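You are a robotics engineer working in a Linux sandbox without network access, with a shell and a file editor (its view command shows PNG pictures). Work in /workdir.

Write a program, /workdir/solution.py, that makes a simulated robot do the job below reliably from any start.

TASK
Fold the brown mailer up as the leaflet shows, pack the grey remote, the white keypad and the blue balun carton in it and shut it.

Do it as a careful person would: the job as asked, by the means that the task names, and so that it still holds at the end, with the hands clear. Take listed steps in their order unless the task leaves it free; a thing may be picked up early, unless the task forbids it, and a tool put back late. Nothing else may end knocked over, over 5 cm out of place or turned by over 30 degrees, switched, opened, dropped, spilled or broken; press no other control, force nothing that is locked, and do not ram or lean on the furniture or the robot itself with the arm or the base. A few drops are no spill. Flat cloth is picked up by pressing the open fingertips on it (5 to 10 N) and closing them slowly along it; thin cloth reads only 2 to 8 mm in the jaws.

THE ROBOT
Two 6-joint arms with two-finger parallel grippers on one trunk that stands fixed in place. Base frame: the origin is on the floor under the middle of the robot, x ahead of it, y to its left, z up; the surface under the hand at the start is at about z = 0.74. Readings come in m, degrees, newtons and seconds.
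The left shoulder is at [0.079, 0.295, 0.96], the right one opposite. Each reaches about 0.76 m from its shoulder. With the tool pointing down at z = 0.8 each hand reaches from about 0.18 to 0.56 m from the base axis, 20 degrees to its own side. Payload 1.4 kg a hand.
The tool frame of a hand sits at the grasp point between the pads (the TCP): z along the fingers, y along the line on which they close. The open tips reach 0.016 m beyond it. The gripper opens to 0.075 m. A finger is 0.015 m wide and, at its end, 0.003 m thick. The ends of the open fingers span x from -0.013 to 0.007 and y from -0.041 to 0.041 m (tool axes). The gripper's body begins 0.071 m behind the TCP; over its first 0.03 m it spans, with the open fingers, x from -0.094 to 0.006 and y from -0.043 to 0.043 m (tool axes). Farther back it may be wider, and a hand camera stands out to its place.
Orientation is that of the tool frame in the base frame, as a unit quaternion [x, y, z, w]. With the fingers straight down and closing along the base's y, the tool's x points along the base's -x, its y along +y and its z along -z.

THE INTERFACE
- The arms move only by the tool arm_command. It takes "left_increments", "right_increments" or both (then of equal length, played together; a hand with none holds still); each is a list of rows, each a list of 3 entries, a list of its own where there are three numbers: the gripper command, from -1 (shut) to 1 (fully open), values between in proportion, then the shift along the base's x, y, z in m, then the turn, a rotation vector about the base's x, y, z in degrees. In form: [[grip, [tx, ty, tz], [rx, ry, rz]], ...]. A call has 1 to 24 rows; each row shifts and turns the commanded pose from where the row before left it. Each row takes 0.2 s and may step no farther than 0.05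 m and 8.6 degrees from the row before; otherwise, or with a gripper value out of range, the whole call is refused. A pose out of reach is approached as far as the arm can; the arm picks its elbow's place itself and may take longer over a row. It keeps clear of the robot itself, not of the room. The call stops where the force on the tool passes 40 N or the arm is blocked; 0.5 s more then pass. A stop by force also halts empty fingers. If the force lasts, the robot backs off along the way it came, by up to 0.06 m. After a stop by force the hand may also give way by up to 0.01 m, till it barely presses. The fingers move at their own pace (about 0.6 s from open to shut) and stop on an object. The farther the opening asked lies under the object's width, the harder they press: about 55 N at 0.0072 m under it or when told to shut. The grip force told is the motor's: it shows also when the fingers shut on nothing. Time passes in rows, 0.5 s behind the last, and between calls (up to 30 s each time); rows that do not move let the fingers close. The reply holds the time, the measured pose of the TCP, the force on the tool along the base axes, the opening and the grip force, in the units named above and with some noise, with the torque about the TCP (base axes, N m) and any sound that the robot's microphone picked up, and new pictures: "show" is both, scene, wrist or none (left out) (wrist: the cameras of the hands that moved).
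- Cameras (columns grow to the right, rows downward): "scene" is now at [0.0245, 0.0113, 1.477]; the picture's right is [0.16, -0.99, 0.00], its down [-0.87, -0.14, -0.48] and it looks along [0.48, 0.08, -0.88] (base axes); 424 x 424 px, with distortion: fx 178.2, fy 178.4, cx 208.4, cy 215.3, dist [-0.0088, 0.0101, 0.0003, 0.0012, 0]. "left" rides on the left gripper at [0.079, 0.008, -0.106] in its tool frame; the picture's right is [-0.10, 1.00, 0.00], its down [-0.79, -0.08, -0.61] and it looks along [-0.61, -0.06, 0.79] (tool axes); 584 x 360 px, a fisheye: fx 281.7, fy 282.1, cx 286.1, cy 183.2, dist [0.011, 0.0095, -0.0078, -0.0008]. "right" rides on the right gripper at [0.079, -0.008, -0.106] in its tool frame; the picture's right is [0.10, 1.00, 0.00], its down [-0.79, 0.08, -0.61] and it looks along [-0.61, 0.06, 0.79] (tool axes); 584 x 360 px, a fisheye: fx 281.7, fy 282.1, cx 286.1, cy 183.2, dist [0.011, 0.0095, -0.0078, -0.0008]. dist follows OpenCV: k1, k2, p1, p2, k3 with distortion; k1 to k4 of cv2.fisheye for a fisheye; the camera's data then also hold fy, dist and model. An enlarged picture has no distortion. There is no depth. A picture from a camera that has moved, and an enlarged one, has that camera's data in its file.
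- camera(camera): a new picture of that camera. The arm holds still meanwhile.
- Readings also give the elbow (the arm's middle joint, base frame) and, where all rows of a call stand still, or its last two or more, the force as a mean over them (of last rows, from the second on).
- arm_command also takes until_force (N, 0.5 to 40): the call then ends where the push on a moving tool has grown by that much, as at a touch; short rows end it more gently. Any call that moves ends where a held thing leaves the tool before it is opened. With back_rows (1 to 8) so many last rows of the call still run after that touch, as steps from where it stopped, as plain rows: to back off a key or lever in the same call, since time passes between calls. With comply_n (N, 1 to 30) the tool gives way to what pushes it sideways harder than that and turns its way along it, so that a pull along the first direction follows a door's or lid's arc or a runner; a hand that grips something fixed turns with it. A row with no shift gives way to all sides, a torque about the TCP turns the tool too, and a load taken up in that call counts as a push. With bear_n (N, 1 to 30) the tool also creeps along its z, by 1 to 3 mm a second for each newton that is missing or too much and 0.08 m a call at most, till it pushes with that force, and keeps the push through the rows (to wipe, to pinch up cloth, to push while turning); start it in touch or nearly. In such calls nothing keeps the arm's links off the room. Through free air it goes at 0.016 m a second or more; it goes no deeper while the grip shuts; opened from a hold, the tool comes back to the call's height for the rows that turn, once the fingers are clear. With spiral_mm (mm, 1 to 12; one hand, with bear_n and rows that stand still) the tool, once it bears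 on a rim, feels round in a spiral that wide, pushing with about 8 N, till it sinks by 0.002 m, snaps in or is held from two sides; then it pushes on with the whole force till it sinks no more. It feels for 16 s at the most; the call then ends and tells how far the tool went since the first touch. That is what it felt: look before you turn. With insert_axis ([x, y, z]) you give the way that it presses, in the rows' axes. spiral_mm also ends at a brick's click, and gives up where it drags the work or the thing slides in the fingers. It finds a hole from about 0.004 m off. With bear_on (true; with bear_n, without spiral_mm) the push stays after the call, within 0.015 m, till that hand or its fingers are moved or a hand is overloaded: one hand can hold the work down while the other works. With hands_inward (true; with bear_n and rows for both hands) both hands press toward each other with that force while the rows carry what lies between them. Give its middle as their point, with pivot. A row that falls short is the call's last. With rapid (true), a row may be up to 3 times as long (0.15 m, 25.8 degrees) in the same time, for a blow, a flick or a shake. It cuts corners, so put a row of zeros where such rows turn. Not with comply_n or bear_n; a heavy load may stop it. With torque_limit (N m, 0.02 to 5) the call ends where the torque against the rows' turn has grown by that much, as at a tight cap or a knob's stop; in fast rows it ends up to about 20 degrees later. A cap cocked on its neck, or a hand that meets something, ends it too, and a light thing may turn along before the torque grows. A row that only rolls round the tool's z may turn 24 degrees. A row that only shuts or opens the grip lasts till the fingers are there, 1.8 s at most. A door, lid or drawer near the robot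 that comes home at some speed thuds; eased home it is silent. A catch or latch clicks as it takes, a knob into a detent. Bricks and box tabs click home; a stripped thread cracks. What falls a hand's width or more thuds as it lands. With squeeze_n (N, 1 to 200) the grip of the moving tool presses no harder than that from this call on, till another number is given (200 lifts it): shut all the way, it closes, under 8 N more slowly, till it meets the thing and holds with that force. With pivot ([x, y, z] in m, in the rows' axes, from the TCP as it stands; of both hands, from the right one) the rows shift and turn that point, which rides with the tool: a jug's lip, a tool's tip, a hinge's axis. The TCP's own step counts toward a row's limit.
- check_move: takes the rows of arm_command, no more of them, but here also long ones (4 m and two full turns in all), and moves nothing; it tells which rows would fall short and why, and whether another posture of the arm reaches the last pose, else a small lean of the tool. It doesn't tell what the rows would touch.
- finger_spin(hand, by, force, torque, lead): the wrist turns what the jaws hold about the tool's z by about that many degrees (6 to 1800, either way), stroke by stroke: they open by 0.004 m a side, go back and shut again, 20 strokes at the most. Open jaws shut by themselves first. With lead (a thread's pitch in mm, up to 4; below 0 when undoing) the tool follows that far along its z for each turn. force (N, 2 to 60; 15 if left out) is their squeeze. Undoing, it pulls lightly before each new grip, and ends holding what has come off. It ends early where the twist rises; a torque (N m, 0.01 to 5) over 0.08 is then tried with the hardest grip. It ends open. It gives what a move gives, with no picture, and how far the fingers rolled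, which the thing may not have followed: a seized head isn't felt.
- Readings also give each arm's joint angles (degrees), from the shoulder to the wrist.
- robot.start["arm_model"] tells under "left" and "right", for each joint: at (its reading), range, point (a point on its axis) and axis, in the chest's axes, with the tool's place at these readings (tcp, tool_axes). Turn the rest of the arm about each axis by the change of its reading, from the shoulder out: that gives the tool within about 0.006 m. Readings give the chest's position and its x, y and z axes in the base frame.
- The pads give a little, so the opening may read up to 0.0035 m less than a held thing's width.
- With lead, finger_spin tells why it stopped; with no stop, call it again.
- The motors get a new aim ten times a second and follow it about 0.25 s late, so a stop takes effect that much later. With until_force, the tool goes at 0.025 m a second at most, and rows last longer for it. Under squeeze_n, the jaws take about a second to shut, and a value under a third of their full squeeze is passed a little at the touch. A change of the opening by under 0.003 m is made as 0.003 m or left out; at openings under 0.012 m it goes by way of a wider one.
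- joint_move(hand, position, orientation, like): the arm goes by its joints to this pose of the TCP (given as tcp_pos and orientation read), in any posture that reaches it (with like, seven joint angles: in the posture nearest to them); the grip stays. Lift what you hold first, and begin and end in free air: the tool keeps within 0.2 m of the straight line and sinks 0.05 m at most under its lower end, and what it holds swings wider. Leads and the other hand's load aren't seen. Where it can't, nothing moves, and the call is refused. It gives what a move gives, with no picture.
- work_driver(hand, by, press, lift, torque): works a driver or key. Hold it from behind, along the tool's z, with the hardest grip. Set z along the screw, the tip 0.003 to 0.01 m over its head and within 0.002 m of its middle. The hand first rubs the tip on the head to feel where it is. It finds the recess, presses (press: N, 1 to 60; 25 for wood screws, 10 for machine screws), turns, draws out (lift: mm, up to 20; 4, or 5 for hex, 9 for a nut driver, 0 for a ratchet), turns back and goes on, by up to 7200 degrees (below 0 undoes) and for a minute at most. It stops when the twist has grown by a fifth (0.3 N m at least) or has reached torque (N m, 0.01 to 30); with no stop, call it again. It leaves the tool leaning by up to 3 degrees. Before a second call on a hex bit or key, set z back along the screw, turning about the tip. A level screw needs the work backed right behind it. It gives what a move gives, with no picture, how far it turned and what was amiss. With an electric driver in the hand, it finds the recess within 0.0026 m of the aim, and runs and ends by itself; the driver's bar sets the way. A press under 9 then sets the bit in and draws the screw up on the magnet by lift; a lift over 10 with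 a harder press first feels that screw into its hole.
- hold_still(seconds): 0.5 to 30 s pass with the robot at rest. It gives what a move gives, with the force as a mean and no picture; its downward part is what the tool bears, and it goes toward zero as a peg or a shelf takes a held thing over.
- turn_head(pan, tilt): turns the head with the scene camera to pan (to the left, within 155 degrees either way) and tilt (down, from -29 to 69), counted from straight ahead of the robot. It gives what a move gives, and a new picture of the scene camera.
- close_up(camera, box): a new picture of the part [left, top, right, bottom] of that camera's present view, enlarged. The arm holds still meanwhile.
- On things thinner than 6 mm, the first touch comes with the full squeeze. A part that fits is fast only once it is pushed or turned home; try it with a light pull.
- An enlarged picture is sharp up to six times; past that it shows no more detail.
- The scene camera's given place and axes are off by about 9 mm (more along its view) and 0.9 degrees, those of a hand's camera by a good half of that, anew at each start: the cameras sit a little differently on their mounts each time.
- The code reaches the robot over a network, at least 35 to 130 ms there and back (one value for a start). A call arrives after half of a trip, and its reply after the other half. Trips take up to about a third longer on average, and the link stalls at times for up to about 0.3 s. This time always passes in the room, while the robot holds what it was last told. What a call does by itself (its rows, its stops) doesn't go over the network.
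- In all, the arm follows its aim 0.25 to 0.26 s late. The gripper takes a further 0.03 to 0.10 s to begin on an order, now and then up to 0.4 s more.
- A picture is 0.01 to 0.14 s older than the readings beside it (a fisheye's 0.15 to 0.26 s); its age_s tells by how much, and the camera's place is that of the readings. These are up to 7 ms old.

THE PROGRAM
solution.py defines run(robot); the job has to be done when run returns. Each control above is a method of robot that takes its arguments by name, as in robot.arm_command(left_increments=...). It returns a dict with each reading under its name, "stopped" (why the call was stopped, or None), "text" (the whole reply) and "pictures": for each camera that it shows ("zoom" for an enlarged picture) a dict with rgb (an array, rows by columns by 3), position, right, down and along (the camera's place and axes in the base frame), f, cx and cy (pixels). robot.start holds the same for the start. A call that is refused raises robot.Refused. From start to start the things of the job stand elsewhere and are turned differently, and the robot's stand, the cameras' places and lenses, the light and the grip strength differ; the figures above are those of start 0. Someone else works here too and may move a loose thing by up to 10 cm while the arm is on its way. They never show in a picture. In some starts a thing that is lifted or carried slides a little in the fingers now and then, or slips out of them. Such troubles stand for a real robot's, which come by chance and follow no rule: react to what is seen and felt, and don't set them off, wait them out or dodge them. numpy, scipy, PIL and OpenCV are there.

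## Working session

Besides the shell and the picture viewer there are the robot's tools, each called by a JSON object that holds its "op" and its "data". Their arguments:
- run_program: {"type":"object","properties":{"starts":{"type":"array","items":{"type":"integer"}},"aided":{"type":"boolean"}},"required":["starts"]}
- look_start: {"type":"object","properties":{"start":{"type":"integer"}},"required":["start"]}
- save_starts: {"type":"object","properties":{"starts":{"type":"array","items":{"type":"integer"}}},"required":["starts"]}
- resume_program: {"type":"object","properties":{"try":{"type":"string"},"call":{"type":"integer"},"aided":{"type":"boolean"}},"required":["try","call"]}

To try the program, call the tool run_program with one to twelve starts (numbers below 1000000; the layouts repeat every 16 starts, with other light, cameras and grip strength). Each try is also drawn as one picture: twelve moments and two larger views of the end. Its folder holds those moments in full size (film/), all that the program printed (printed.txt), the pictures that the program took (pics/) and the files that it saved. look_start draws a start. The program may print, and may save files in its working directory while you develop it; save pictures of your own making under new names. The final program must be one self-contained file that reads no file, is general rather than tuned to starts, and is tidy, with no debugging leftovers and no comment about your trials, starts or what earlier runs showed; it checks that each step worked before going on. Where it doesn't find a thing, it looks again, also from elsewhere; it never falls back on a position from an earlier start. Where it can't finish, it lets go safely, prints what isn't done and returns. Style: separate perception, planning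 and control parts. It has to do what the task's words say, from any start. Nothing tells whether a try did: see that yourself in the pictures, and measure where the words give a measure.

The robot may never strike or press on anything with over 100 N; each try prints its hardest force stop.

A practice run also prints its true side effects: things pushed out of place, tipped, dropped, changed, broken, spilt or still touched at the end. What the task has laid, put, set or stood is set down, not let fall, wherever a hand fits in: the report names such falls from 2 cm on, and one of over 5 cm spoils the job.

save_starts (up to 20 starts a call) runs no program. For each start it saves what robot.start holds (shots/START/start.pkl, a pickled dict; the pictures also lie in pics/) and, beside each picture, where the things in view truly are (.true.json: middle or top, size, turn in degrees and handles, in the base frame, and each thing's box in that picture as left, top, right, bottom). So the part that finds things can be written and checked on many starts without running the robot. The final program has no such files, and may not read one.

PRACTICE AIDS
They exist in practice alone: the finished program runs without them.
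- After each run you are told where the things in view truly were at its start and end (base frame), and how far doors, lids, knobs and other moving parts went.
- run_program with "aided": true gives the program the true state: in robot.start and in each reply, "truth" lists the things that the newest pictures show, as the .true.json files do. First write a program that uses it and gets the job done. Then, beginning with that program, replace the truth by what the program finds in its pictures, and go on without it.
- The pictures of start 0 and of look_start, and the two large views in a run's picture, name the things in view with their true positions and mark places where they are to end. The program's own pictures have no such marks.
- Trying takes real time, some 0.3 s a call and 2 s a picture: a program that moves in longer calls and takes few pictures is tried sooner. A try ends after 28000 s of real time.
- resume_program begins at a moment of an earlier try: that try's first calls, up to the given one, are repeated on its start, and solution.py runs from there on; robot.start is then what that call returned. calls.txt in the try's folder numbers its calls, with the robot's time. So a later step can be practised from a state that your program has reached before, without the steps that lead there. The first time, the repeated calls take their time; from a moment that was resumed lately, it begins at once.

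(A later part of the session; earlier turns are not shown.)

```bash
cd /workdir; cat dev/rec.py dev/cal8.py dev/xh.py dev/x5.py dev/mk.sh dev/l.sh
```

```text
import pickle as _pickle
np.set_printoptions(precision=1, suppress=True, linewidth=200)
_LOG = open('log.txt', 'w')
def dbg(*a):
    _LOG.write(' '.join(('%.1f' % x) if isinstance(x, float) else str(x) for x in a) + '\n'); _LOG.flush()
_NAMES = {'front wall': 'front', 'back wall': 'back', 'lid': 'lid', 'tuck flap': 'tuck'}
for _s, _k in (('right', 'R'), ('left', 'L')):
    _NAMES.update({_s + ' front ear': 'fear' + _k, _s + ' back ear': 'bear' + _k, _s + ' outer wall': 'outer' + _k, _s + ' wall top': 'top' + _k, _s + ' inner wall': 'inner' + _k, _s + ' lid wing': 'wing' + _k})
class Rec:
    """dev wrapper: keeps truth, logs stops and saves a record of calls"""
    def __init__(s, robot):
        s._r = robot; s.Refused = robot.Refused; s.truth = {}; s.ang = {}; s.calls = []; s.n = 0; s.t = 0; s.fresh = set()
        s.start = dict(robot.start); s._take('start', {}, robot.start)
        s.start.update(s.hold_still(seconds=0.5))
    def _take(s, name, kw, r):
        s.t = r.get('time_s', s.t)
        if r.get('truth'): s.fresh = set()
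        for t in r.get('truth', []) or []:
            n = t['name'].replace('brown mailer ', ''); s.truth[n] = t
            if 'now' in t: s.ang[_NAMES.get(n, n)] = t['now']; s.fresh.add(_NAMES.get(n, n))
        if r.get('stopped') and 'until_force' not in kw: dbg('  STOP', s.n, r['stopped'][:90])
        for k, v in r.items():
            if k not in ('text', 'stopped') and (isinstance(v, str) or 'sound' in k) and 'times' not in k and 'stopped in' not in k and 'so far' not in k and k not in ('taken', 'stops so far') and s.__dict__.setdefault('notes', []).append(k) is None and (s.notes.count(k) < 4 or k == 'heard'): dbg('  NOTE', s.n, k, ':', str(v)[:150])
        s.calls.append(dict(n=s.n, name=name, kw=kw, ang=dict(s.ang), fresh=set(s.fresh), box=s.truth.get('brown mailer'),
                            r={k: v for k, v in r.items() if k not in ('pictures', 'text', 'truth', 'arm_model')}, pics=list(r.get('pictures', {}) or {}),
                            items={k: v for k, v in s.truth.items() if k in ('grey remote', 'white keypad', 'blue balun carton')}))
    def __getattr__(s, name):
        f = getattr(s._r, name)
        def call(**kw):
            r = f(**kw); s.n += 1; s._take(name, kw, r); return r
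        return call
    def save(s): _pickle.dump(s.calls, open('rec.pkl', 'wb'))
    def box(s):
        t = s.truth['brown mailer']; B = flat_pose(1000 * t['centre'][0], 1000 * t['centre'][1], t['yaw'])
        return B @ Pose(None, (0, -56.5 * (1 - cos(t['tilt'])), 0))
    def show(s, tag=''):
        t = s.truth.get('brown mailer')
        if t: dbg(tag, '#%d t%.0f' % (s.n, s.t), ' '.join('%s%s=%.0f' % (k, '' if k in s.fresh else '?', v) for k, v in s.ang.items() if abs(v) > 0.9), '| box', int(t['centre'][0] * 1000), int(t['centre'][1] * 1000), t['yaw'], ('tilt %s' % t['tilt']) if t['tilt'] else '')
    def zoom(s, X, half_mm):
        if 'scene' not in s.__dict__: s.scene = s.camera(camera='scene')['pictures']['scene']
        p = s.scene; d = np.array(X) / 1000 - p['position']; z = d @ p['along']
        u, v, h = p['cx'] + p['f'] * (d @ p['right']) / z, p['cy'] + p['f'] * (d @ p['down']) / z, p['f'] * half_mm / 1000 / z
        return s.close_up(camera='scene', box=[int(u - h), int(v - h), int(u + h), int(v + h)])
CAL8=({1:ArmErrors(1,np.array([1.435, 0.918, -0.67, -3.678, -0.187, -2.243]),Pose(turn([0.0911, -1.058, -1.1105]),[6.811, 0.718, -1.459])),-1:ArmErrors(-1,np.array([-1.003, 1.203, -0.395, 0.976, 1.706, -1.074]),Pose(turn([-0.0694, -1.2747, -1.1734]),[16.434, -4.305, -1.92]))},{1:Pose(turn([-30.5705, -27.4637, 80.5622]),[83.496, -2.89, -115.94]),-1:Pose(turn([-28.1935, -32.0867, 91.7032]),[81.374, 7.501, -113.348])},Pose(turn([0.7556, 0.1667, 0.1017]),[6.548, 4.562, -4.432]))
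def at(B,X,R,tip=(0,0,TIP)): return B@Pose(R,np.array(X,float)-R@np.array(tip,float))
def rep(s,tag,tip=(0,0,TIP)):
    T=A.tool(s); B=r.box(); dbg(tag,'tip',B.inverse()(T(tip)),'err',B.R.T@(T.p-A.aim[s].p),'rot',B.R.T@turn_vector(T.R@A.aim[s].R.T),'F',B.R.T@A.force(s),'oF',B.R.T@A.force(-s))
def run(robot):
    global r,A
    r=Rec(robot); A=Arms(r)
    try: body()
    finally: r.save()
DOWN=pointing(0,0,0)
def park(*sides): A.move_both({s:[Pose(DOWN,(300,-330*s,930))] for s in sides or SIDES})
def hold(s,X,R=None,gap=40,F=22,over=110):
    B=r.box(); R=pointing(90,0,0) if R is None else R
    A.move(s,gap,at(B,(X[0],X[1],over),R),at(B,(X[0],X[1],25),R)); A.settle(s,3,tries=1)
    A.touch(s,45); A.bear(s,F); rep(s,'hold')
def release(s,up=100): A.shift(s,UP*up,speed=FAST)
def drag(goal,F=4):
    for k in range(8):
        B=r.box(); c=B((0,20,0)); d=goal((0,20,0))-c; a=wrap(goal.yaw-B.yaw)
        if norm(d)<8 and abs(a)<2: break
        f=min(1,50/max(abs(a),1)); a*=f/0.75; d=d*f/0.75
        P=lambda s,t,z: Pose(DOWN,c+d*t+turn_z(a*(t-0.5))@vec(0,-s*85,0)+UP*z)
        A.move_both({s:[0,P(s,0,70),P(s,0,36)] for s in SIDES})
        for s in SIDES: A.touch(s,40)
        z={s:A.aim[s].p[2]-TABLE_Z for s in SIDES}
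        A.follow_both({s:[A.aim[s]]*2+[P(s,t,z[s]) for t in (0.33,0.67,1)] for s in SIDES},speed=80,bear_n=F)
        dbg(A.force(1),A.force(-1))
        A.follow_both({s:[A.aim[s].shifted(UP*50)] for s in SIDES},speed=FAST); r.show('drag %s %.0f'%(d,a))


def lift_edge(s,X,az,roll,r0,tilt=8,F=8,gap=75,angles=(10,),over=60,verbose=False):
    B=r.box(); R=pointing(az,tilt,roll); d=vec(cos(az),sin(az),0); tip=(0,np.sign(R[:,1]@d)*-gap/2,TIP); X=vec(*X,0)
    L=lambda: B.inverse()(A.tool(s)(tip))
    A.move(s,gap,at(B,X-11*d+UP*over,R,tip)); A.move(s,at(B,X-11*d+UP*14,R,tip))
    A.touch(s,32,force=9); t0=L(); T=Pose(B.R@R,A.tool(s)(tip)-B.R@R@tip)
    A.follow(s,leaning(s,T,-4*UP,tip),leaning(s,T.shifted(B.R@d*18),B.R@(3*d-4*UP),tip),speed=25); t1=L()
    T=Pose(B.R@R,A.tool(s)(tip)-B.R@R@tip); T.p[2]=min(T.p[2],(B(t0)-B.R@R@tip)[2])
    A.follow(s,leaning(s,T,B.R@(F*d-4*UP),tip),speed=30); t2=L(); f=B.R.T@A.force(s); out=[]
    for a in angles:
        radial=d*cos(a)-UP*sin(a); X=r0*(d-radial)
        A.follow(s,leaning(s,T.shifted(B.R@X),B.R@(F*radial+1.5*UP),tip),speed=30); sink=(L()-t2-X)@radial
        out.append('%d:%.0f(%.1f)'%(a,max(r.ang.values()),sink))
        if sink>6: break
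    dbg('edge tilt',tilt,'F',F,t0,t1,t2,'F',f,*out)
    return sink<=6
def lift_ear(s,e,to=50):
    B=r.box()
    for tilt,F in ((6,9),(9,10),(3,10),(7,11)):
        ok=lift_edge(s,(s*146.5,e*85),90+90*s,90*s,52,tilt,F,angles=(8,16,24,32,40),over=70)
        if ok: A.wait(4)
        A.shift(s,B.R@vec(s*50,0,20),speed=FAST); r.show('let go')
        if ok: return
    raise Setback('ear')
def sled(s,e,y,az,tilt=66,x1=78,to=50,gap=75):
    B=r.box(); R=pointing(az,tilt,90*s); tip=(0,-np.sign(R[2,1])*gap/2,TIP)
    A.move(s,gap,at(B,(s*175,e*y,45),R,tip)); A.move(s,at(B,(s*160,e*y,16),R,tip)); rep(s,'ready',tip)
    A.touch(s,35,9); rep(s,'touch',tip); z0=B.inverse()(A.tool(s)(tip))[2]
    for x in (130,105,95,85,x1):
        A.follow(s,leaning(s,at(B,(s*x,e*y,z0),R,tip),B.R@vec(-2*s,0,-1),tip),speed=30); rep(s,x,tip); r.show()
    r.zoom(B((120*s,80*e,0)),120); r0=y-56.5
    for th in (15,30,to):
        A.follow(s,leaning(s,at(B,(s*x1,e*(56.5+r0*cos(th)),z0+r0*sin(th)-2),R,tip),B.R@(4*vec(0,-e*sin(th),cos(th))),tip),speed=30); rep(s,th,tip); r.show()
    r.zoom(B((120*s,80*e,0)),120); A.wait(8)
    A.shift(s,B.R@vec(s*90,0,10),speed=100); r.show('out')
def lean(R,ax,ay): return turn((0,ay,0))@turn((ax,0,0))@R
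def fold_front(to,start=15,x=72):
    B=r.box(); s=1
    def P(th,r0=47,F=0,dz=0):
        gap=np.interp(th,(60,148),(55,35)); R=lean(pointing(90,0,-90),np.interp(th,(60,148),(15,0)),20); tip=(0,gap/2,TIP)
        T=at(B,(x,-56.5-r0*cos(th)-2*sin(th),1.5+r0*sin(th)-2*cos(th)+dz),R,tip)
        return gap,leaning(s,T,B.R@vec(0,sin(th),cos(th))*F,tip)
    A.move(s,*P(10,75,0,90)); A.move(s,*P(10,75))
    for th in [a for a in (15,30,50,70,90,110,130) if start<=a<to]+[to]:
        A.follow(s,*P(th,F=5*(th>15)),speed=50); rep(s,th,(0,A.opening[s]/2,TIP)); r.show()
    for k in range(3): A.wait(5); r.show()
    r.zoom(B((0,-30,30)),160)
    A.follow(s,P(to-25)[1],P(to-50)[1],P(to-75)[1],P(to-85,80)[1],P(to-85,80,0,50)[1],speed=100); r.show('out'); A.wait(10); r.show()
def peel(s,X,d,R,r0,F,angles,gap=75,over=60,speed=60):
    B=r.box(); d=vec(*d,0); tip=(0,np.sign(R[:,1]@d)*-gap/2,TIP); X=vec(*X,0)
    L=lambda: B.inverse()(A.tool(s)(tip))
    A.move(s,gap,at(B,X-11*d+UP*over,R,tip)); A.move(s,at(B,X-11*d+UP*14,R,tip))
    A.touch(s,32,force=9); t0=L(); T=Pose(B.R@R,A.tool(s)(tip)-B.R@R@tip)
    A.follow(s,leaning(s,T,-4*UP,tip),leaning(s,T.shifted(B.R@d*18),B.R@(3*d-4*UP),tip),speed=25); t1=L()
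    T=Pose(B.R@R,A.tool(s)(tip)-B.R@R@tip); T.p[2]=min(T.p[2],(B(t0)-B.R@R@tip)[2])
    path=[leaning(s,T,B.R@(F*d-4*UP),tip)]*2
    for a in angles:
        radial=d*cos(a)-UP*sin(a); X=r0*(d-radial)
        path.append(leaning(s,T.shifted(B.R@X),B.R@(F*radial+1.0*UP),tip))
    A.follow(s,*path,speed=speed); sink=(L()-t1-X)@radial
    dbg('peel F',F,t0,t1,L(),'sink',sink); r.show()
    return sink<=10
def front_pose(B,th,r0=47,F=0,dz=0,x=72):
    s=1; gap=np.interp(th,(60,148),(55,35)); R=lean(pointing(90,0,-90),np.interp(th,(25,45,60,148),(50,35,20,0)),20); tip=(0,gap/2,TIP)
    T=at(B,(x,-56.5-r0*cos(th)-2*sin(th),1.5+r0*sin(th)-2*cos(th)+dz),R,tip)
    return gap,leaning(s,T,B.R@vec(0,sin(th),cos(th))*F,tip)
def fold_front2(to=148):
    B=r.box(); s=1; P=lambda *a: front_pose(B,*a)
    g,T=P(22,45)
    A.move(s,g,T.shifted(B.R@vec(0,-45,40)),T.shifted(B.R@vec(0,-45,0))); A.move(s,T,speed=SLOW); rep(s,'under',(0,g/2,TIP)); r.show()
    A.follow(s,*P(28,45,3)); r.show()
    release(-1,60); hold(-1,(-45,18),lean(pointing(70,0,0),0,-15),gap=0,F=28,over=60); r.show(); r.zoom(B((0,-30,30)),200)
    B=r.box()
    for th in (35,50,70,90,110,130,to):
        A.follow(s,*P(th,47,5),speed=50); rep(s,th,(0,A.opening[s]/2,TIP)); r.show()
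    for k in range(2): A.wait(5); r.show()
    r.zoom(B((0,-30,30)),160)
    A.follow(s,P(to-25)[1],P(to-50)[1],P(to-75)[1],P(to-85,80)[1],P(to-85,80,0,50)[1],speed=100); r.show('out'); A.wait(10); r.show()
def blend(R0,R1,t): return turn(np.clip(t,0,1)*turn_vector(R1@R0.T))@R0
def front_pose(B,th,r0=47,F=0,dz=0,x=72):
    s=1; gap=np.interp(th,(60,148),(55,35)); tip=(0,gap/2,TIP)
    R=blend(pointing(105,50,-90),lean(pointing(90,0,-90),np.interp(th,(70,148),(20,0)),20),(th-10)/60)
    T=at(B,(x,-56.5-r0*cos(th)-2*sin(th),1.5+r0*sin(th)-2*cos(th)+dz),R,tip)
    return gap,leaning(s,T,B.R@vec(0,sin(th),cos(th))*F,tip)
def fold_front2(to=148):
    B=r.box(); s=1; P=lambda *a: front_pose(B,*a)
    g,T=P(0,32,0,14,62); back=B.R@vec(cos(105),sin(105),0)*-38
    A.move(s,g,T.shifted(back+UP*50),T.shifted(back)); A.move(s,T,speed=SLOW); A.touch(s,30,9); rep(s,'under',(0,g/2,TIP)); r.show()
    release(-1,60); hold(-1,(-45,18),lean(pointing(70,0,0),0,-15),gap=0,F=28,over=60); r.show()
    B=r.box()
    for th,r0 in ((10,33),(25,38),(45,44),(70,47),(90,47),(110,47),(130,47),(to,47)):
        A.follow(s,*P(th,r0,5),speed=50); rep(s,th,(0,A.opening[s]/2,TIP)); r.show()
    for k in range(2): A.wait(5); r.show()
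    r.zoom(B((0,-30,30)),160)
    A.follow(s,P(to-25)[1],P(to-50)[1],P(to-75)[1],P(to-78,85)[1],P(to-78,85,0,50)[1],speed=100); r.show('out'); A.wait(10); r.show()
def drag(goal,F=4):
    for k in range(8):
        B=r.box(); c=B((0,20,0)); d=goal((0,20,0))-c; a=wrap(goal.yaw-B.yaw)
        if norm(d)<9 and abs(a)<3: break
        f=min(1,50/max(abs(a),1)); a*=f; d=d*f
        P=lambda s,t,z: Pose(DOWN,c+d*t+turn_z(a*(t-0.5))@vec(0,-s*85,0)+UP*z)
        A.move_both({s:[0,P(s,0,70),P(s,0,36)] for s in SIDES})
        for s in SIDES: A.touch(s,40)
        A.follow_both({s:[A.aim[s]]*2 for s in SIDES},bear_n=F)
        z={s:A.aim[s].p[2]-TABLE_Z for s in SIDES}; off={s:A.tool(s).p-P(s,0,z[s]).p for s in SIDES}
        A.follow_both({s:[P(s,t,z[s]) for t in (0.33,0.67,1)] for s in SIDES},speed=80,bear_n=F)
        for j in range(2):
            e={s:(P(s,1,0).p+off[s]-A.tool(s).p)*vec(1,1,0) for s in SIDES}; dbg('  lag',e[1],e[-1])
            A.follow_both({s:[A.aim[s].shifted(e[s])] for s in SIDES},speed=80,bear_n=F)
        A.follow_both({s:[A.aim[s].shifted(UP*5+(A.tool(s).p-A.aim[s].p)*vec(0.7,0.7,0)),A.tool(s).shifted(UP*50)] for s in SIDES},speed=FAST); r.show('drag %s %.0f'%(d,a))
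def back_pose(B,th,F=0,r0=132,x=-112,more=0):
    az,tilt,d=[np.interp(th,(16,40,70,100,145),v) for v in ((15,5,-20,-25,-20),(52,52,52,50,45),(30,22,6,5,5))]; d+=more
    T=at(B,(x,56.5+r0*cos(th)+d*sin(th),r0*sin(th)-d*cos(th)),pointing(az,tilt,-90))
    return leaning(-1,T,B.R@vec(0,-sin(th),cos(th))*F)
def fold_back():
    s=-1; release(-1,80); park(-1)
    hold(1,(30,-8),lean(pointing(180,0,0),10,8),gap=0,F=24,over=110); B=r.box(); P=lambda *a,**k: back_pose(B,*a,**k)
    A.move(s,0,P(16,x=-165).shifted(UP*80),P(16,x=-165)); A.move(s,P(16),speed=SLOW); r.show('under'); rep(s,'')
    for th in (30,45,60,75,90,100):
        A.follow(s,P(th,2.5),speed=80); rep(s,th); r.show()
    A.wait(6); r.zoom(B((0,30,60)),200)
    A.follow(s,P(80),P(60),P(48),speed=100); r.show('back off')
    release(1,110); hold(1,(185,0),lean(pointing(90,0,0),18,20),gap=0,F=24,over=110); B=r.box()
    for th in (60,75,90,105,120,135,147):
        A.follow(s,P(th,2.5),speed=80); rep(s,th); r.show()
    A.wait(10); r.show(); r.zoom(B((0,0,60)),200)
    A.follow(s,P(125),P(105),P(85),P(75),P(75,x=-190),speed=100); r.show('out'); A.wait(5); r.show()
def hold(s,X,R=None,gap=0,F=22,over=110):
    B=r.box(); R=pointing(90,0,0) if R is None else R
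    A.move(s,gap,at(B,(X[0],X[1],over),R),at(B,(X[0],X[1],25),R)); A.settle(s,3,tries=1)
    A.touch(s,45,9); T=A.tool(s); T=Pose(B.R@R,T((0,0,TIP))-B.R@R@(0,0,TIP))
    A.follow(s,leaning(s,T,-UP*F*0.5),leaning(s,T,-UP*F),speed=30); rep(s,'lean')
    A.follow(s,*[A.aim[s]]*2,bear_n=(F-3)*-R[2,2],bear_on=True); rep(s,'hold'); r.show()
def jaws(z,y):
    z=unit(z); y=unit(y-z*(y@z)); return np.column_stack([np.cross(y,z),y,z])
def lid_pose(B,th,F=0,r0=122,x=-68,gap=60,low=0):
    n=vec(0,-sin(th),cos(th)); z=pointing(np.interp(th,(16,60,100),(12,-5,-12)),60,0)[:,2]; R=jaws(z,-n)
    d=max(2,-(z@n)/z[0]*(87+x))+low; tip=(0,gap/2,TIP)
    return leaning(-1,at(B,vec(x,56.5+r0*cos(th),r0*sin(th))-n*d,R,tip),B.R@n*F,tip)
def back_pose(B,th,F=0,r0=118,x=-72,more=0):
    az,tilt,d=[np.interp(th,(55,75,100,145),v) for v in ((-22,-28,-25,-20),(58,55,50,45),(8,5,5,5))]; d+=more
    T=at(B,(x,56.5+r0*cos(th)+d*sin(th),r0*sin(th)-d*cos(th)),pointing(az,tilt,-90))
    return leaning(-1,T,B.R@vec(0,-sin(th),cos(th))*F)
def fold_back():
    s=-1; release(-1,80); park(-1)
    hold(1,(30,-8),lean(pointing(180,0,0),10,8),gap=0,F=24,over=110); B=r.box(); P=lambda *a,**k: lid_pose(B,*a,**k)
    A.move(s,60,P(16,x=-165,low=18).shifted(UP*80),P(16,x=-165,low=18)); A.move(s,P(16,x=-110,low=18),P(16,1),speed=SLOW); r.show('under')
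    for th in (30,45,60,75,90,100):
        A.follow(s,P(th,2.5),speed=80); rep(s,th); r.show()
    A.wait(6); r.zoom(B((0,30,60)),200)
    A.follow(s,P(80),P(60),P(50),P(50,x=-180),speed=100); r.show('back off')
    release(1,110); hold(1,(185,0),lean(pointing(90,0,0),18,20),gap=0,F=24,over=110); B=r.box(); P=lambda *a,**k: back_pose(B,*a,**k)
    A.move(s,0,P(50,x=-180,more=10),P(50,more=10))
    for th in (60,75,90,105,120,135,145):
        A.follow(s,P(th,2.5),speed=80); rep(s,th); r.show()
    A.wait(10); r.show(); r.zoom(B((0,0,60)),200)
    A.follow(s,P(125),P(105),P(85),P(75),P(75,x=-190),speed=100); r.show('out'); A.wait(5); r.show()
def mir(s,R): return np.diag([s,1,1])@R@np.diag([1,s,1])
def sat(B,s,X,R,tip=(0,0,TIP),F=None):
    tip=vec(*tip)*(1,s,1); T=at(B,vec(*X)*(s,1,1),mir(s,R),tip)
    return T if F is None else leaning(s,T,B.R@(vec(*F)*(s,1,1)),tip)
def carry_box(goal):
    B=r.box(); R=pointing(180,0,0); P=lambda B,z: at(B,(30,-62,z),R)
    A.move(1,40,P(B,130),P(B,90)); A.move(1,P(B,36),speed=SLOW); A.follow(1,0,squeeze_n=20); r.show('pinched')
    A.follow(1,P(goal,36),speed=80); A.settle(1); r.show('carried')
    A.follow(1,40,squeeze_n=200); A.shift(1,UP*100,speed=FAST); r.show('let go')
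def hold_base(s): hold(s,(50*s,-14),mir(-s,lean(pointing(90,0,0),20,-10)),F=24,over=110)
def ear_pose(B,s,e,ph,W=84,rho=36,F=0,d=6):
    up=vec(0,e*cos(W),sin(W)); inn=vec(0,-e*sin(W),cos(W)); ex=vec(1,0,0); n=inn*cos(ph)-ex*sin(ph)
    X=vec(94.8,e*56.5,1.5)+25*up+rho*(ex*cos(ph)+inn*sin(ph))-d*n
    R=pointing(np.interp(ph,(0,60,100,148),(190,160,132,120)),np.interp(ph,(0,148),(50,40)),90) if e>0 else lean(pointing(15,0,0),np.interp(ph,(0,90,148),(20,5,-8)),20)
    return sat(B,s,X,R,F=F*n)
def fold_ear(s,e,to=148):
    B=r.box(); P=lambda *a,**k: ear_pose(B,s,e,*a,**k)
    if e>0: A.move(s,0,P(-15,rho=85).shifted(UP*70),P(-15,rho=85),P(-10,d=12))
    else: A.move(s,0,P(-10,d=12).shifted(UP*70),P(-10,d=12))
    for ph in (30,60,90,120,to):
        A.follow(s,P(ph-15,F=2.5),P(ph,F=2.5),speed=80); r.show(ph)
    rep(s,'end'); A.wait(10); r.show()
    A.follow(s,P(120),P(95),P(75),P(60),P(60,rho=80),P(60,rho=80).shifted(UP*60),speed=100); r.show('out')
def side_R(lean_in,toward=18): return lean(pointing(90,0,0),toward,lean_in)
def raise_side(s):
    B=r.box()
    for tilt,F in ((7,9),(4,10),(8,12)):
        ok=peel(s,(s*237,0),(-s,0),mir(s,pointing(180,tilt,90)),68,F,angles=(4,10,20,35,50,65),over=60,speed=50)
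        if ok: A.wait(4); r.show()
        A.follow(s,A.aim[s].shifted(UP*20),A.aim[s].shifted(UP*20+B.R@vec(s*60,0,0)),speed=FAST); r.show('let go')
        if ok: break
    B=r.box()
    def P(th,r0,gap,lean_in,toward,F=0): return gap,sat(B,s,(168+r0*cos(th)+2*sin(th),-15,3+r0*sin(th)),side_R(lean_in,toward),(0,-gap/2,TIP),F=vec(-sin(th),0,cos(th))*F)
    A.move(s,*P(5,85,50,45,0)); A.move(s,*P(5,50,50,45,0),speed=SLOW); r.show('under')
    A.follow(s,*P(30,45,50,35,5,1),*P(60,42,40,20,12,1),*P(85,40,20,5,18,1)); r.show('up'); A.follow(s,*P(88,40,0,2,18),squeeze_n=30); r.show('pinched %.1f'%A.gap(s))
    def Q(th): return sat(B,s,(98.3+70*cos(th)-8*th/90,-15-8*th/90,3+70*sin(th)+40),side_R(-th/6,18),F=vec(-sin(th),0,cos(th))*2.5+UP*1)
    for th in (20,45,70,92): A.follow(s,Q(th-10),Q(th)); rep(s,th); r.show()
    A.wait(10); r.show(); r.zoom(B((s*90,0,60)),150)
    A.follow(s,Q(75),Q(60)); A.follow(s,60,squeeze_n=200); A.shift(s,UP*50+B.R@vec(s*30,-20,0),speed=100); A.wait(2); r.show('out')
def run(robot):
    global r,A
    r=Rec(robot); A=Arms(r); A.errors=CAL8[0]; A.aim={s:A.tool(s) for s in SIDES}
    try: body()
    finally: r.save()
def item_pose(n): t=r.truth[n]; return flat_pose(1000*t['centre'][0],1000*t['centre'][1],t['yaw'])
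def move_item(s,n,to):
    I=item_pose(n); R=max((I.R@pointing(a,0,0) for a in (90,-90)),key=lambda R:joint_margin(s,Pose(R,I((0,0,20)))))
    A.move(s,75,Pose(R,I((0,0,90)))); A.move(s,Pose(R,I((0,0,45)))); A.move(s,Pose(R,I((0,0,21))),speed=SLOW); A.follow(s,0,squeeze_n=25); dbg('grip',A.gap(s))
    A.move(s,Pose(R,I((0,0,50))),Pose(R,(*to,790))); A.move(s,Pose(R,(*to,762)),speed=SLOW); A.follow(s,75,squeeze_n=200); A.shift(s,UP*90,speed=FAST)
def wall_grip(B,s,W=88,lift=0,roll=0,out=0,x=8,h=30):
    R=lean(pointing(180,30,0),90-W,0); X=vec(x,-56.5-h*cos(W),1.5+h*sin(W))-out*R[:,2]
    return sat(B.shifted(UP*lift)@Pose(turn((0,s*roll,0))),s,X,R,(0,0,0))
def pinch_wall(s):
    B=r.box(); W=r.ang.get('front',80)
    A.move(s,44,wall_grip(B,s,W,out=130),wall_grip(B,s,W,out=70)); A.move(s,wall_grip(B,s,W),speed=SLOW); A.settle(s,2,1); A.follow(s,0); r.show('pinched %.1f'%A.gap(s))
def unpinch(s):
    A.follow(s,40); A.shift(s,-A.aim[s].R[:,2]*90,speed=FAST); park(s)
def ear_pose(B,s,e,ph,W=84,rho=36,F=0,d=6):
    if e<0: W=88
    up=vec(0,e*cos(W),sin(W)); inn=vec(0,-e*sin(W),cos(W)); ex=vec(1,0,0); n=inn*cos(ph)-ex*sin(ph)
    X=vec(94.8,e*56.5,1.5)+(15 if e>0 else 28)*up+rho*(ex*cos(ph)+inn*sin(ph))-d*n
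    R=pointing(np.interp(ph,(0,60,100,148),(190,160,132,120)),np.interp(ph,(0,148),(50,40)),90) if e>0 else lean(pointing(15,0,0),np.interp(ph,(0,90,148),(20,5,-8)),20)
    return sat(B,s,X,R,F=F*n)
def fold_ear(s,e,to=148):
    B=r.box(); P=lambda *a,**k: ear_pose(B,s,e,*a,**k)
    if e>0: A.move(s,0,P(-15,rho=85).shifted(UP*70),P(-15,rho=85)); A.move(s,P(-10,d=12))
    else: A.move(s,0,P(-10,d=12).shifted(UP*70)); A.move(s,P(-10,d=12))
    for ph in (60,120,to):
        A.follow(s,*[P(ph-k,F=2.5) for k in ((45,30,15,0) if ph<130 else (15,0))],speed=80); r.show(ph)
    rep(s,'end'); A.wait(10); r.show()
    A.follow(s,P(120),P(95),P(75),P(60),P(60,rho=80),P(60,rho=80).shifted(UP*60),speed=100); r.show('out')
def body():
    A.errors={s:ArmErrors(s) for s in SIDES}; A.aim={s:A.tool(s) for s in SIDES}; rng=np.random.default_rng(0)
    for k in range(44):
        A.follow_both({s:[Pose(turn(rng.uniform(-1,1,3)*(14,6,14))@pointing(s*(20+(k>22)*40),22,0),vec(430,-s*190,850)+rng.uniform(-1,1,3)*(60,50,35))] for s in SIDES},speed=70); A.wait(0.7)
#!/bin/bash
cd /workdir; cat src/*.py dev/rec.py "$@" > solution.py; python3 -m py_compile solution.py
#!/bin/bash
cd /workdir; for d in $(ls -d runs/* | tail -${1:-1}); do echo $d; cut -c1-${2:-210} $d/log.txt; done
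```

```bash
cd /workdir; cat src/c1_vision.py src/c2_calibration.py; cat dev/off.py dev/mont.py dev/vb.py
```

```text
# ---------------------------------------------------------------------------
# Perception: pictures and edges
# ---------------------------------------------------------------------------

def rows_unit(v):
    return v / (np.linalg.norm(v, axis=-1, keepdims=True) + 1e-9)


def rows_dot(a, b):
    return (a * b).sum(-1)


def sample(image, pixels):
    """Values of an image at any array of pixel positions; NaN outside it."""
    flat = np.asarray(pixels, np.float32).reshape(-1, 2)
    block = np.zeros((-(-len(flat) // 1024) * 1024 or 1024, 2), np.float32)
    block[:len(flat)] = flat
    values = cv2.remap(image, block.reshape(-1, 1024, 2), None, cv2.INTER_LINEAR, borderValue=np.nan)
    return values.reshape(-1)[:len(flat)].reshape(np.shape(pixels)[:-1])


class View:
    """A picture with its lens and the camera's place (axes: right, down, along)."""

    def __init__(self, picture):
        self.rgb = np.asarray(picture['rgb'])
        axes = np.column_stack([picture[k] for k in ('right', 'down', 'along')]).astype(float)
        self.camera = Pose(Rotation.from_matrix(axes).as_matrix(), 1000 * np.array(picture['position']))
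        self.focus = vec(picture['f'], picture.get('fy', picture['f']))
        self.centre = vec(picture['cx'], picture['cy'])
        self.fisheye = picture.get('model') == 'fisheye'
        self.distortion = np.array(picture.get('dist', np.zeros(5)), float)
        smooth = np.log(cv2.GaussianBlur(self.rgb.astype(np.float32), (0, 0), 0.7) + 8)
        self.redness = smooth[..., 0] - smooth[..., 1]
        self.light = smooth.mean(-1)
        self.grey = cv2.GaussianBlur(self.rgb.astype(np.float32).mean(-1), (0, 0), 0.7)
        self.dark = self.light < np.percentile(self.light, 80) - 0.95
        self.card_redness = np.where(self.dark, np.float32(np.nan), self.redness)

    def pixels(self, points, camera=None):
        x, y, z = np.moveaxis((camera or self.camera).inverse()(points), -1, 0)
        k = self.distortion
        if self.fisheye:
            r = np.hypot(x, y) + 1e-9
            t = np.arctan2(r, z)
            scale = np.minimum(t, 1.6) * (1 + np.polyval([k[3], k[2], k[1], k[0], 0], np.minimum(t, 1.3) ** 2)) / r
            a, b = x * scale, y * scale
        else:
            a, b = x / np.maximum(z, 1), y / np.maximum(z, 1)
            r2 = a * a + b * b
            scale = 1 + r2 * (k[0] + r2 * (k[1] + r2 * k[4]))
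            a, b = (a * scale + 2 * k[2] * a * b + k[3] * (r2 + 2 * a * a),
                    b * scale + 2 * k[3] * a * b + k[2] * (r2 + 2 * b * b))
        return np.stack([a, b], -1) * self.focus + self.centre

    def normals(self, points, directions, camera=None):
        """Pixels of edge points and the unit directions in the picture across those edges."""
        pixels = self.pixels(points, camera)
        return pixels, rows_unit(self.pixels(points + directions, camera) - pixels)


def find_edges(image, pixels, normals, reach, least, signed=True):
    """Looks along each normal for the steepest drop. Gives its offset in pixels and its steepness (0: none)."""
    steps = np.arange(-reach - 1.5, reach + 1.6, 0.5)
    profile = sample(image, pixels[:, None] + steps[:, None] * normals[:, None])
    drop = (profile[:, :-4] - profile[:, 4:]) / 2
    drop, steps = np.nan_to_num(drop if signed else np.abs(drop)), steps[2:-2]
    best = 1 + (drop * (1 - 0.4 * (steps / reach) ** 2))[:, 1:-1].argmax(1)
    before, peak, after = (drop[np.arange(len(best)), best + k] for k in (-1, 0, 1))
    shift = 0.25 * (before - after) / np.minimum(before - 2 * peak + after, -1e-6)
    return steps[best] + np.clip(shift, -0.5, 0.5), np.where((peak > least) & (before > 0) & (after > 0), peak, 0.0)


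def solve(residuals, guess, spread, rounds=3, soft=1.0, start=None):
    """Robust least squares for parameters expected within spread of a guess. Gives them and their uncertainty."""
    guess, spread = np.asarray(guess, float), np.asarray(spread, float)
    x = guess.copy() if start is None else np.array(start, float)
    now = residuals(x)
    slopes = np.column_stack([(residuals(x + 0.02 * step) - now) / 0.02 for step in np.eye(len(x))])
    for _ in range(rounds):
        weights = 1 / (1 + (now / soft) ** 2)
        curvature = slopes.T @ (weights[:, None] * slopes) + np.diag(spread ** -2.0)
        x = x - np.linalg.solve(curvature, slopes.T @ (weights * now) + (x - guess) / spread ** 2)
        now = residuals(x)
    return x, np.sqrt(np.diag(np.linalg.inv(curvature)))


# ---------------------------------------------------------------------------
# Perception: the mailer's edges as a camera sees them
# ---------------------------------------------------------------------------

PANEL_NAMES = list(PANELS)


def make_rim(spacing=5.0):
    """Points along every panel's outline: panel number, place and direction of the outline."""
    rim = []
    for number, (_, _, _, outline) in enumerate(PANELS.values()):
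        for a, b in zip(outline, np.roll(outline, -1, 0)):
            count = max(1, round(norm(b - a) / spacing))
            rim += [(number, *(a + (b - a) * (k + 0.5) / count), CARD / 2, *unit(b - a), 0) for k in range(count)]
    rim = np.array(rim)
    return rim[:, 0].astype(int), rim[:, 1:4], rim[:, 4:7]


RIM_PANEL, RIM_POINT, RIM_TANGENT = make_rim()
PANEL_BOUNDS = [ConvexHull(outline).equations for _, _, _, outline in PANELS.values()]


def panel_depths(frames, eye, points):
    """For each panel and each sight line through a point: how far behind the point it meets the panel, or NaN."""
    depths = []
    for frame, bounds in zip(frames.values(), PANEL_BOUNDS):
        back = frame.inverse()
        origin, ray = back(eye), back(points) - back(eye)
        t = (CARD / 2 - origin[2]) / np.where(np.abs(ray[:, 2]) < 1e-6, 1e-6, ray[:, 2])
        inside = ((origin[:2] + t[:, None] * ray[:, :2]) @ bounds[:, :2].T + bounds[:, 2]).max(1) < 0.3
        depths.append(np.where(inside & (t > 0), (t - 1) * np.linalg.norm(ray, axis=1), np.nan))
    return np.array(depths)


class Rim:
    """The edge points of the mailer that are in sight from eye; skyline marks those with no card behind them."""

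    def __init__(self, frames, eye):
        R = np.array([f.R for f in frames.values()])[RIM_PANEL]
        self.panel, self.local = RIM_PANEL, RIM_POINT
        tangent, normal = np.einsum('nij,nj->ni', R, RIM_TANGENT), R[:, :, 2]
        sight = rows_unit(self.points(frames) - eye)
        across = rows_unit(np.cross(tangent, sight))
        across *= np.sign(rows_dot(across, np.cross(tangent, normal)))[:, None]
        self.local = RIM_POINT + np.outer(np.sign(rows_dot(across, normal)), UP * CARD / 2)
        points = self.points(frames)
        own = np.arange(len(frames))[:, None] == RIM_PANEL
        hidden = ((panel_depths(frames, eye, points) < -5) & ~own).any(0)
        beside = np.fmin(panel_depths(frames, eye, points + 1.5 * across), panel_depths(frames, eye, points + 4 * across))
        keep = ~hidden & ~(beside < 12).any(0) & (np.abs(rows_dot(tangent, sight)) < 0.95)
        self.panel, self.local, self.across = RIM_PANEL[keep], self.local[keep], across[keep]
        self.skyline = np.isnan(beside).all(0)[keep]

    def points(self, frames):
        R, p = np.array([f.R for f in frames.values()]), np.array([f.p for f in frames.values()])
        return np.einsum('nij,nj->ni', R[self.panel], self.local) + p[self.panel]


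def outline_match(view, points, across, camera, reach):
    """Pairs outline points with edges of card colour. Gives the paired points' numbers, pixels and normals."""
    pixels, normals = view.normals(points, across, camera)
    offsets, strength = find_edges(view.card_redness, pixels, normals, reach, 0.012)
    found = np.flatnonzero(strength)
    return found, (pixels + offsets[:, None] * normals)[found], normals[found]


def locate_camera(view, place, doubt=8.0):
    """Where a camera truly is, from the flat blank at place. Also gives the blank's points and their pixels."""
    frames = panel_frames(place, {})
    rim = Rim(frames, view.camera.p)
    points, across = rim.points(frames)[rim.skyline], rim.across[rim.skyline]
    pan = np.arange(-doubt, doubt + 0.1, 1.0)
    trials = [nudged(view.camera, (0, 0, 0, a, b, c)) for a in pan for b in pan for c in pan[::2]]
    band = np.stack([points[::3] - 6 * across[::3], points[::3] + 6 * across[::3]])
    seen = sample(view.card_redness, np.array([view.pixels(band, camera) for camera in trials]))
    camera = trials[np.nansum(np.clip(seen[:, 0] - seen[:, 1], -0.1, 0.1), 1).argmax()]
    for reach in (12, 8, 5, 3, 3):
        found, pixels, normals = outline_match(view, points, across, camera, reach)
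        change, _ = solve(lambda x: rows_dot(view.pixels(points[found], nudged(camera, x)) - pixels, normals),
                          np.zeros(6), (10, 10, 10, 3, 3, 3), soft=reach / 4)
        camera = nudged(camera, change)
    good = np.abs(rows_dot(view.pixels(points[found], camera) - pixels, normals)) < 1.5
    return camera, (place.inverse()(points[found][good]), pixels[good], normals[good])


# ---------------------------------------------------------------------------
# Perception: calibration of the hands and cameras on the flat blank
# ---------------------------------------------------------------------------

def finger_outline():
    """Points on the open fingers' outline as their camera sees it, and directions that lead off the fingers."""
    outer = zip((11, 6, 0, -8, -16, -24, -32, -40, -48), (3.6, 4.4, 5.5, 6.9, 9.2, 12.6, 15.9, 19.2, 22.5))
    inner = zip((12, 6, 0, -8, -16, -24, -32), (-6.2, -11.7, -16.9, -22.2, -27.4, -32.6, -37.9))
    one = [((6, OPEN / 2 + y, z), (0, 0.3, -1), (0, 1, 0)) for z, y in outer]
    one += [((x, OPEN / 2, z), (-0.87, 0, -1), (0, -1, 0)) for z, x in inner]
    one += [((6, OPEN / 2 + 1.2, 14.5), (0, 1, 0), (0, 0, 1))]
    return np.concatenate([np.array(one), np.array(one) * (1, -1, 1)]).transpose(1, 0, 2)


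def locate_mount(views, nominal):
    """Where a hand camera truly sits in its tool frame, from the fingers in its pictures."""
    view, darkness = views[0], -np.mean([v.grey for v in views], 0)
    points, tangents, outward = finger_outline()
    change = np.zeros(6)
    for reach in (20, 12, 6, 3, 3):
        camera = nudged(nominal, change)
        pixels, along = view.normals(points, tangents, camera)
        normals = along[:, ::-1] * (1, -1)
        normals *= np.sign(rows_dot(normals, view.pixels(points + outward, camera) - pixels))[:, None]
        offsets, strength = find_edges(darkness, pixels, normals, reach, 5)
        edges = pixels + offsets[:, None] * normals
        change, _ = solve(lambda x: (strength > 0) * rows_dot(view.pixels(points, nudged(nominal, x)) - edges, normals) / 0.4,
                          np.zeros(6), (3.2, 3.2, 6, 0.35, 0.35, 0.35), soft=reach, start=change)
    return nudged(nominal, change)


def fit_arms(sightings, mounts, place):
    """Fits both arms' errors and the blank's place to sightings (side, read tool, view, matched blank edges)."""
    def unpack(x):
        chest, arms = Pose(None, (0, 0, 960)), {}
        for side, own in zip(SIDES, x[9:].reshape(2, 12)):
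            joint = Pose(None, shoulder(side))
            stand = nudged(chest, x[3:9]) @ chest.inverse() @ nudged(joint, own[6:]) @ joint.inverse()
            arms[side] = ArmErrors(side, own[:6], stand)
        return arms, place @ flat_pose(*x[:3], z=0)

    def residuals(x):
        arms, blank = unpack(x)
        return np.concatenate([
            rows_dot(view.pixels(blank(points), arms[side].true(tool) @ mounts[side]) - pixels, normals) / 3
            for side, tool, view, (points, pixels, normals) in sightings])

    arm = (1, 1, 1, 2.5, 2.5, 2.5, 3, 3, 2, 0.35, 0.35, 0.35)
    spread = np.r_[30, 30, 3, 4, 4, 4, 0.6, 0.6, 0.6, arm, arm]
    x = np.zeros(len(spread))
    for soft in (30, 2):
        x, _ = solve(residuals, np.zeros(len(spread)), spread, soft=soft, start=x)
    return (*unpack(x), 3 * np.median(np.abs(residuals(x))))
"""offline planning helpers (mailer frame, mm)"""
import numpy as np, cv2, pickle
from scipy.spatial.transform import Rotation as Rot
from scipy.spatial import cKDTree
np.set_printoptions(precision=1,suppress=True,linewidth=200)
exec(open('/workdir/dev/lib0.py').read().split('class Bot')[0].replace('precision=4','precision=1'))
exec(open('/workdir/dev/model0.py').read())
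def sd(a): return np.sin(np.radians(a))
def cd(a): return np.cos(np.radians(a))
LIM=np.array([[-148,173],[-88,118],[2,175],[-88,88],[2,178],[-118,118.]])
def ik(h,p,R):
    s=1 if h=='right' else -1
    W=p-0.1664*R[:,2]-0.044*R[:,0]; S=np.array([0.06,-0.3*s,0.96]); d=W-S
    psi=np.arctan2(d[1],d[0]); er=np.array([np.cos(psi),np.sin(psi),0]); et=np.array([-er[1],er[0],0]); z=R[:,2]
    phi=np.arctan2(z@er,z[2])%(2*np.pi)
    link=er*np.sin(phi)+np.array([0,0,np.cos(phi)]); J4=W-0.0737*link
    r=(J4-S)@er-0.02; hh=(J4-S)[2]; D=np.hypot(r,hh); a,b=0.264,0.2523
    c=(D*D-a*a-b*b)/(2*a*b)
    if c>1: return None,None
    e=np.arccos(max(c,-1)); q2=np.arctan2(r,hh)-np.arctan2(b*np.sin(e),a+b*np.cos(e)); q3=e+np.radians(13.76)
    x0=np.cross(et,link)
    q6=np.arctan2(np.cross(x0,R[:,0])@z,x0@R[:,0])
    q=np.degrees([s*psi,q2,q3,phi-q2-q3,np.pi/2-s*np.arcsin(z@et),s*q6])
    E=S+er*(0.02+a*np.sin(q2))+[0,0,a*np.cos(q2)]
    return q,dict(W=W,J4=J4,E=E,S=S,x0=x0,et=et)
def margin(q): return -99 if q is None else np.minimum(q-LIM[:,0],LIM[:,1]-q).min()
def grip_pts(gap):
    P=[];L=[]
    for z in np.r_[16:-73:-4]:
        xl=np.interp(-z,[-16,40,57,72],[-6,-55,-95,-95]); th=np.interp(-z,[-16,0,20,40,60,72],[2,5,10,17,24.5,27])
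        for x in np.linspace(xl,6,max(3,int((6-xl)/5))):
            for s in (-1,1):
                for y in (0,th): P.append((x,s*(gap/2+y),z)); L.append('tip' if z>-10 else 'finger')
    for x in np.linspace(-95,6,15):
        for y in np.linspace(-43,43,13):
            for z in (-72,-87): P.append((x,y,z)); L.append('rail')
    for a in range(0,360,20):
        for z in range(-90,-150,-10): P.append((-45+30*cd(a),30*sd(a),z)); L.append('motor')
    for x in range(-15,75,8):
        for y in (-12,12):
            for z in (-118,-132): P.append((x,y,z)); L.append('camarm')
    for x in (65,82,100):
        for y in (-25,0,25):
            for z in (-100,-120,-140): P.append((x,y,z)); L.append('cam')
    return np.array(P,float)/1000,np.array(L)
SPH=Rot.random(120,random_state=0).apply([0,0,1])
def arm_pts(h,p,R,gap):
    q,J=ik(h,p,R); P,L=grip_pts(gap); P=P@R.T+p
    if q is not None:
        ex=[J['W']+0.042*SPH,J['W']-0.035*J['x0']+0.035*SPH,J['J4']+0.045*SPH]+[J['J4']+(J['E']-J['J4'])*t+0.04*SPH for t in np.linspace(0.15,1,7)]
        P=np.vstack([P]+ex); L=np.r_[L,['wrist']*360,['fore']*840]
    return q,P,L
def panel_pts(ang,R,t):
    out={}
    for n,(Rp,tp) in frames(ang,R,t).items():
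        pts=PANELS[n][3]; lo,hi=pts.min(0),pts.max(0)
        g=np.array([(x,y) for x in np.arange(lo[0],hi[0],0.004) for y in np.arange(lo[1],hi[1],0.004) if cv2.pointPolygonTest((pts*1000).astype(np.float32),(x*1000,y*1000),False)>=0]) if n not in _C else None
        if g is not None: _C[n]=np.vstack([g]+[np.linspace(a,b,int(np.linalg.norm(b-a)/0.003)+2) for a,b in zip(pts,np.roll(pts,-1,0))])
        out[n]=np.c_[_C[n],np.zeros(len(_C[n]))]@Rp.T+tp
    return out
_C={}
class Sc:
    def __init__(s,x=0.41,y=0,yaw=-90): s.R=Rz(yaw); s.t=np.array([x,y,0.74])
    def pose(s,X,R,tip=(0,0,16)):
        R=s.R@R; return s.t+s.R@np.array(X)/1000-R@np.array(tip)/1000,R
    def check(s,ang,hands,lim=12,tag=''):
        """hands: {h:(X,R,gap[,tip])}"""
        PP=panel_pts(ang,s.R,s.t+[0,0,0.0015]); cl={}; txt=tag
        for h,v in hands.items():
            p,R=s.pose(v[0],v[1],*v[3:]); q,P,L=arm_pts(h,p,R,v[2]); cl[h]=(P,L)
            txt+=f' | {h[0]} '+('UNREACH' if q is None else 'q'+str(np.round(q).astype(int))+(' LIMIT' if margin(q)<3 else ''))
            if body_gap(h,p,R)<20: txt+=' BODY:%.0f'%body_gap(h,p,R)
            for part in dict.fromkeys(L):
                Q=P[L==part]; T=cKDTree(Q)
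                zz=(Q[:,2].min()-0.74)*1000
                if zz<lim and part not in('tip',) and (part!='finger' or zz<4): txt+=f' {part}/table:{zz:.0f}'
                for n,X in PP.items():
                    d=T.query(X,distance_upper_bound=0.03)[0].min()*1000-1.5
                    if d<(lim if part not in('tip','finger') else 5): txt+=f' {part}/{n}:{d:.0f}'
        if len(cl)==2:
            d,i=cKDTree(cl['left'][0]).query(cl['right'][0]); k=d.argmin()
            txt+=f" | arms {d[k]*1000:.0f} ({cl['left'][1][i[k]]},{cl['right'][1][k]})"
        print(txt)
def aim(az,tilt,roll):
    """fingers point toward azimuth az (mailer frame, deg from +x), tilt from straight down; roll 0: camera on the lower side"""
    z=np.array([cd(az)*sd(tilt),sd(az)*sd(tilt),-cd(tilt)]); x=np.array([-cd(az)*cd(tilt),-sd(az)*cd(tilt),-sd(tilt)])
    return tool(z,x)@Rz(roll)
_LOC=np.array([(0,0,0),(-80,-35,-80),(-80,35,-80),(-10,-35,-80),(-10,35,-80),(82,0,-120),(-44,0,-166)],float); _RAD=np.array([19,17,17,25,25,10,33.,42,35,40])
def body_gap(h,p,R):
    P=p*1000+_LOC@R.T; q,j=ik(h,p,R)
    if q is None: return 99
    P=np.vstack([P,j['J4']*1000,(j['W']-0.035*j['x0'])*1000,(j['J4']*0.8+j['E']*0.2)*1000]); d=np.stack([P[:,0]-170.4,P[:,2]-868.4],-1); box=np.linalg.norm(np.maximum(d,0),axis=-1)+np.minimum(d.max(-1),0)
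    sh=np.linalg.norm(np.stack([P[:,0]-15,np.abs(P[:,1])-300,np.maximum(P[:,2]-950,0)],-1),axis=-1)-111
    return (np.minimum(box,sh)-_RAD).min()
def lean(R,ax,ay): return Ry(ay)@Rx(ax)@R
import sys,cv2,numpy as np,glob
# usage: mont.py run cols scale ids...
run=sys.argv[1]
d=sorted(glob.glob('/workdir/runs/*'))[-1] if run=='last' else glob.glob(f'/workdir/runs/{int(run):03d}_*')[0]
cols=int(sys.argv[2]); sc=float(sys.argv[3]); ids=sys.argv[4:]
fs=[]
if not ids or ids[0].startswith('+'):
    lo=int(ids[0][1:]) if ids else 1
    fs=[f for f in sorted(glob.glob(d+'/pics/*.png')) if int(f.split('/')[-1].split('_')[0])>=lo and (len(ids)<2 or any(k in f for k in ids[1:]))]
else:
    for i in ids:
        fs+=sorted(glob.glob(d+(f'/pics/{int(i):03d}_*.png' if i.isdigit() else '/'+i)))
ims=[]
for f in fs:
    im=cv2.imread(f); im=cv2.resize(im,None,fx=sc,fy=sc,interpolation=cv2.INTER_AREA if sc<1 else cv2.INTER_CUBIC)
    cv2.putText(im,f.split('/')[-1][:-4],(4,16),0,0.5,(0,0,255),1); ims.append(im)
H=max(i.shape[0] for i in ims);W=max(i.shape[1] for i in ims)
M=np.zeros((H*((len(ims)+cols-1)//cols),W*min(cols,len(ims)),3),np.uint8)
for k,im in enumerate(ims): M[k//cols*H:k//cols*H+im.shape[0],k%cols*W:k%cols*W+im.shape[1]]=im
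cv2.imwrite('/workdir/pics/m.png',M); print(d,len(ims),M.shape)
import pickle,glob,sys,time,json
for f in sorted(glob.glob('/workdir/src/*.py')): exec(compile(open(f).read(),f,'exec'))
np.set_printoptions(precision=2,suppress=True,linewidth=200)
def overlay(view,frames,camera=None,scale=2):
    camera=camera or view.camera; im=cv2.resize(view.rgb[:,:,::-1],None,fx=scale,fy=scale,interpolation=cv2.INTER_CUBIC).copy()
    rim=Rim(frames,camera.p)
    for (u,v),s in zip((view.pixels(rim.points(frames),camera)+0.5)*scale-0.5,rim.skyline):
        if abs(u)<5000 and abs(v)<5000: cv2.circle(im,(int(u*8),int(v*8)),8,(255,0,0) if s else (0,160,0),-1,cv2.LINE_AA,3)
    return im
def montage(ims,cols,path='/workdir/pics/m.png'):
    H=max(i.shape[0] for i in ims);W=max(i.shape[1] for i in ims); M=np.zeros((H*(-(-len(ims)//cols)),W*min(cols,len(ims)),3),np.uint8)
    for k,im in enumerate(ims): M[k//cols*H:k//cols*H+im.shape[0],k%cols*W:k%cols*W+im.shape[1]]=im
    cv2.imwrite(path,M)
def toolof(r,s):
    n=HAND_NAME[s]; return Pose(Rotation.from_quat(r[n+'_orientation']).as_matrix(),1000*np.array(r[n+'_tcp_pos']))
```

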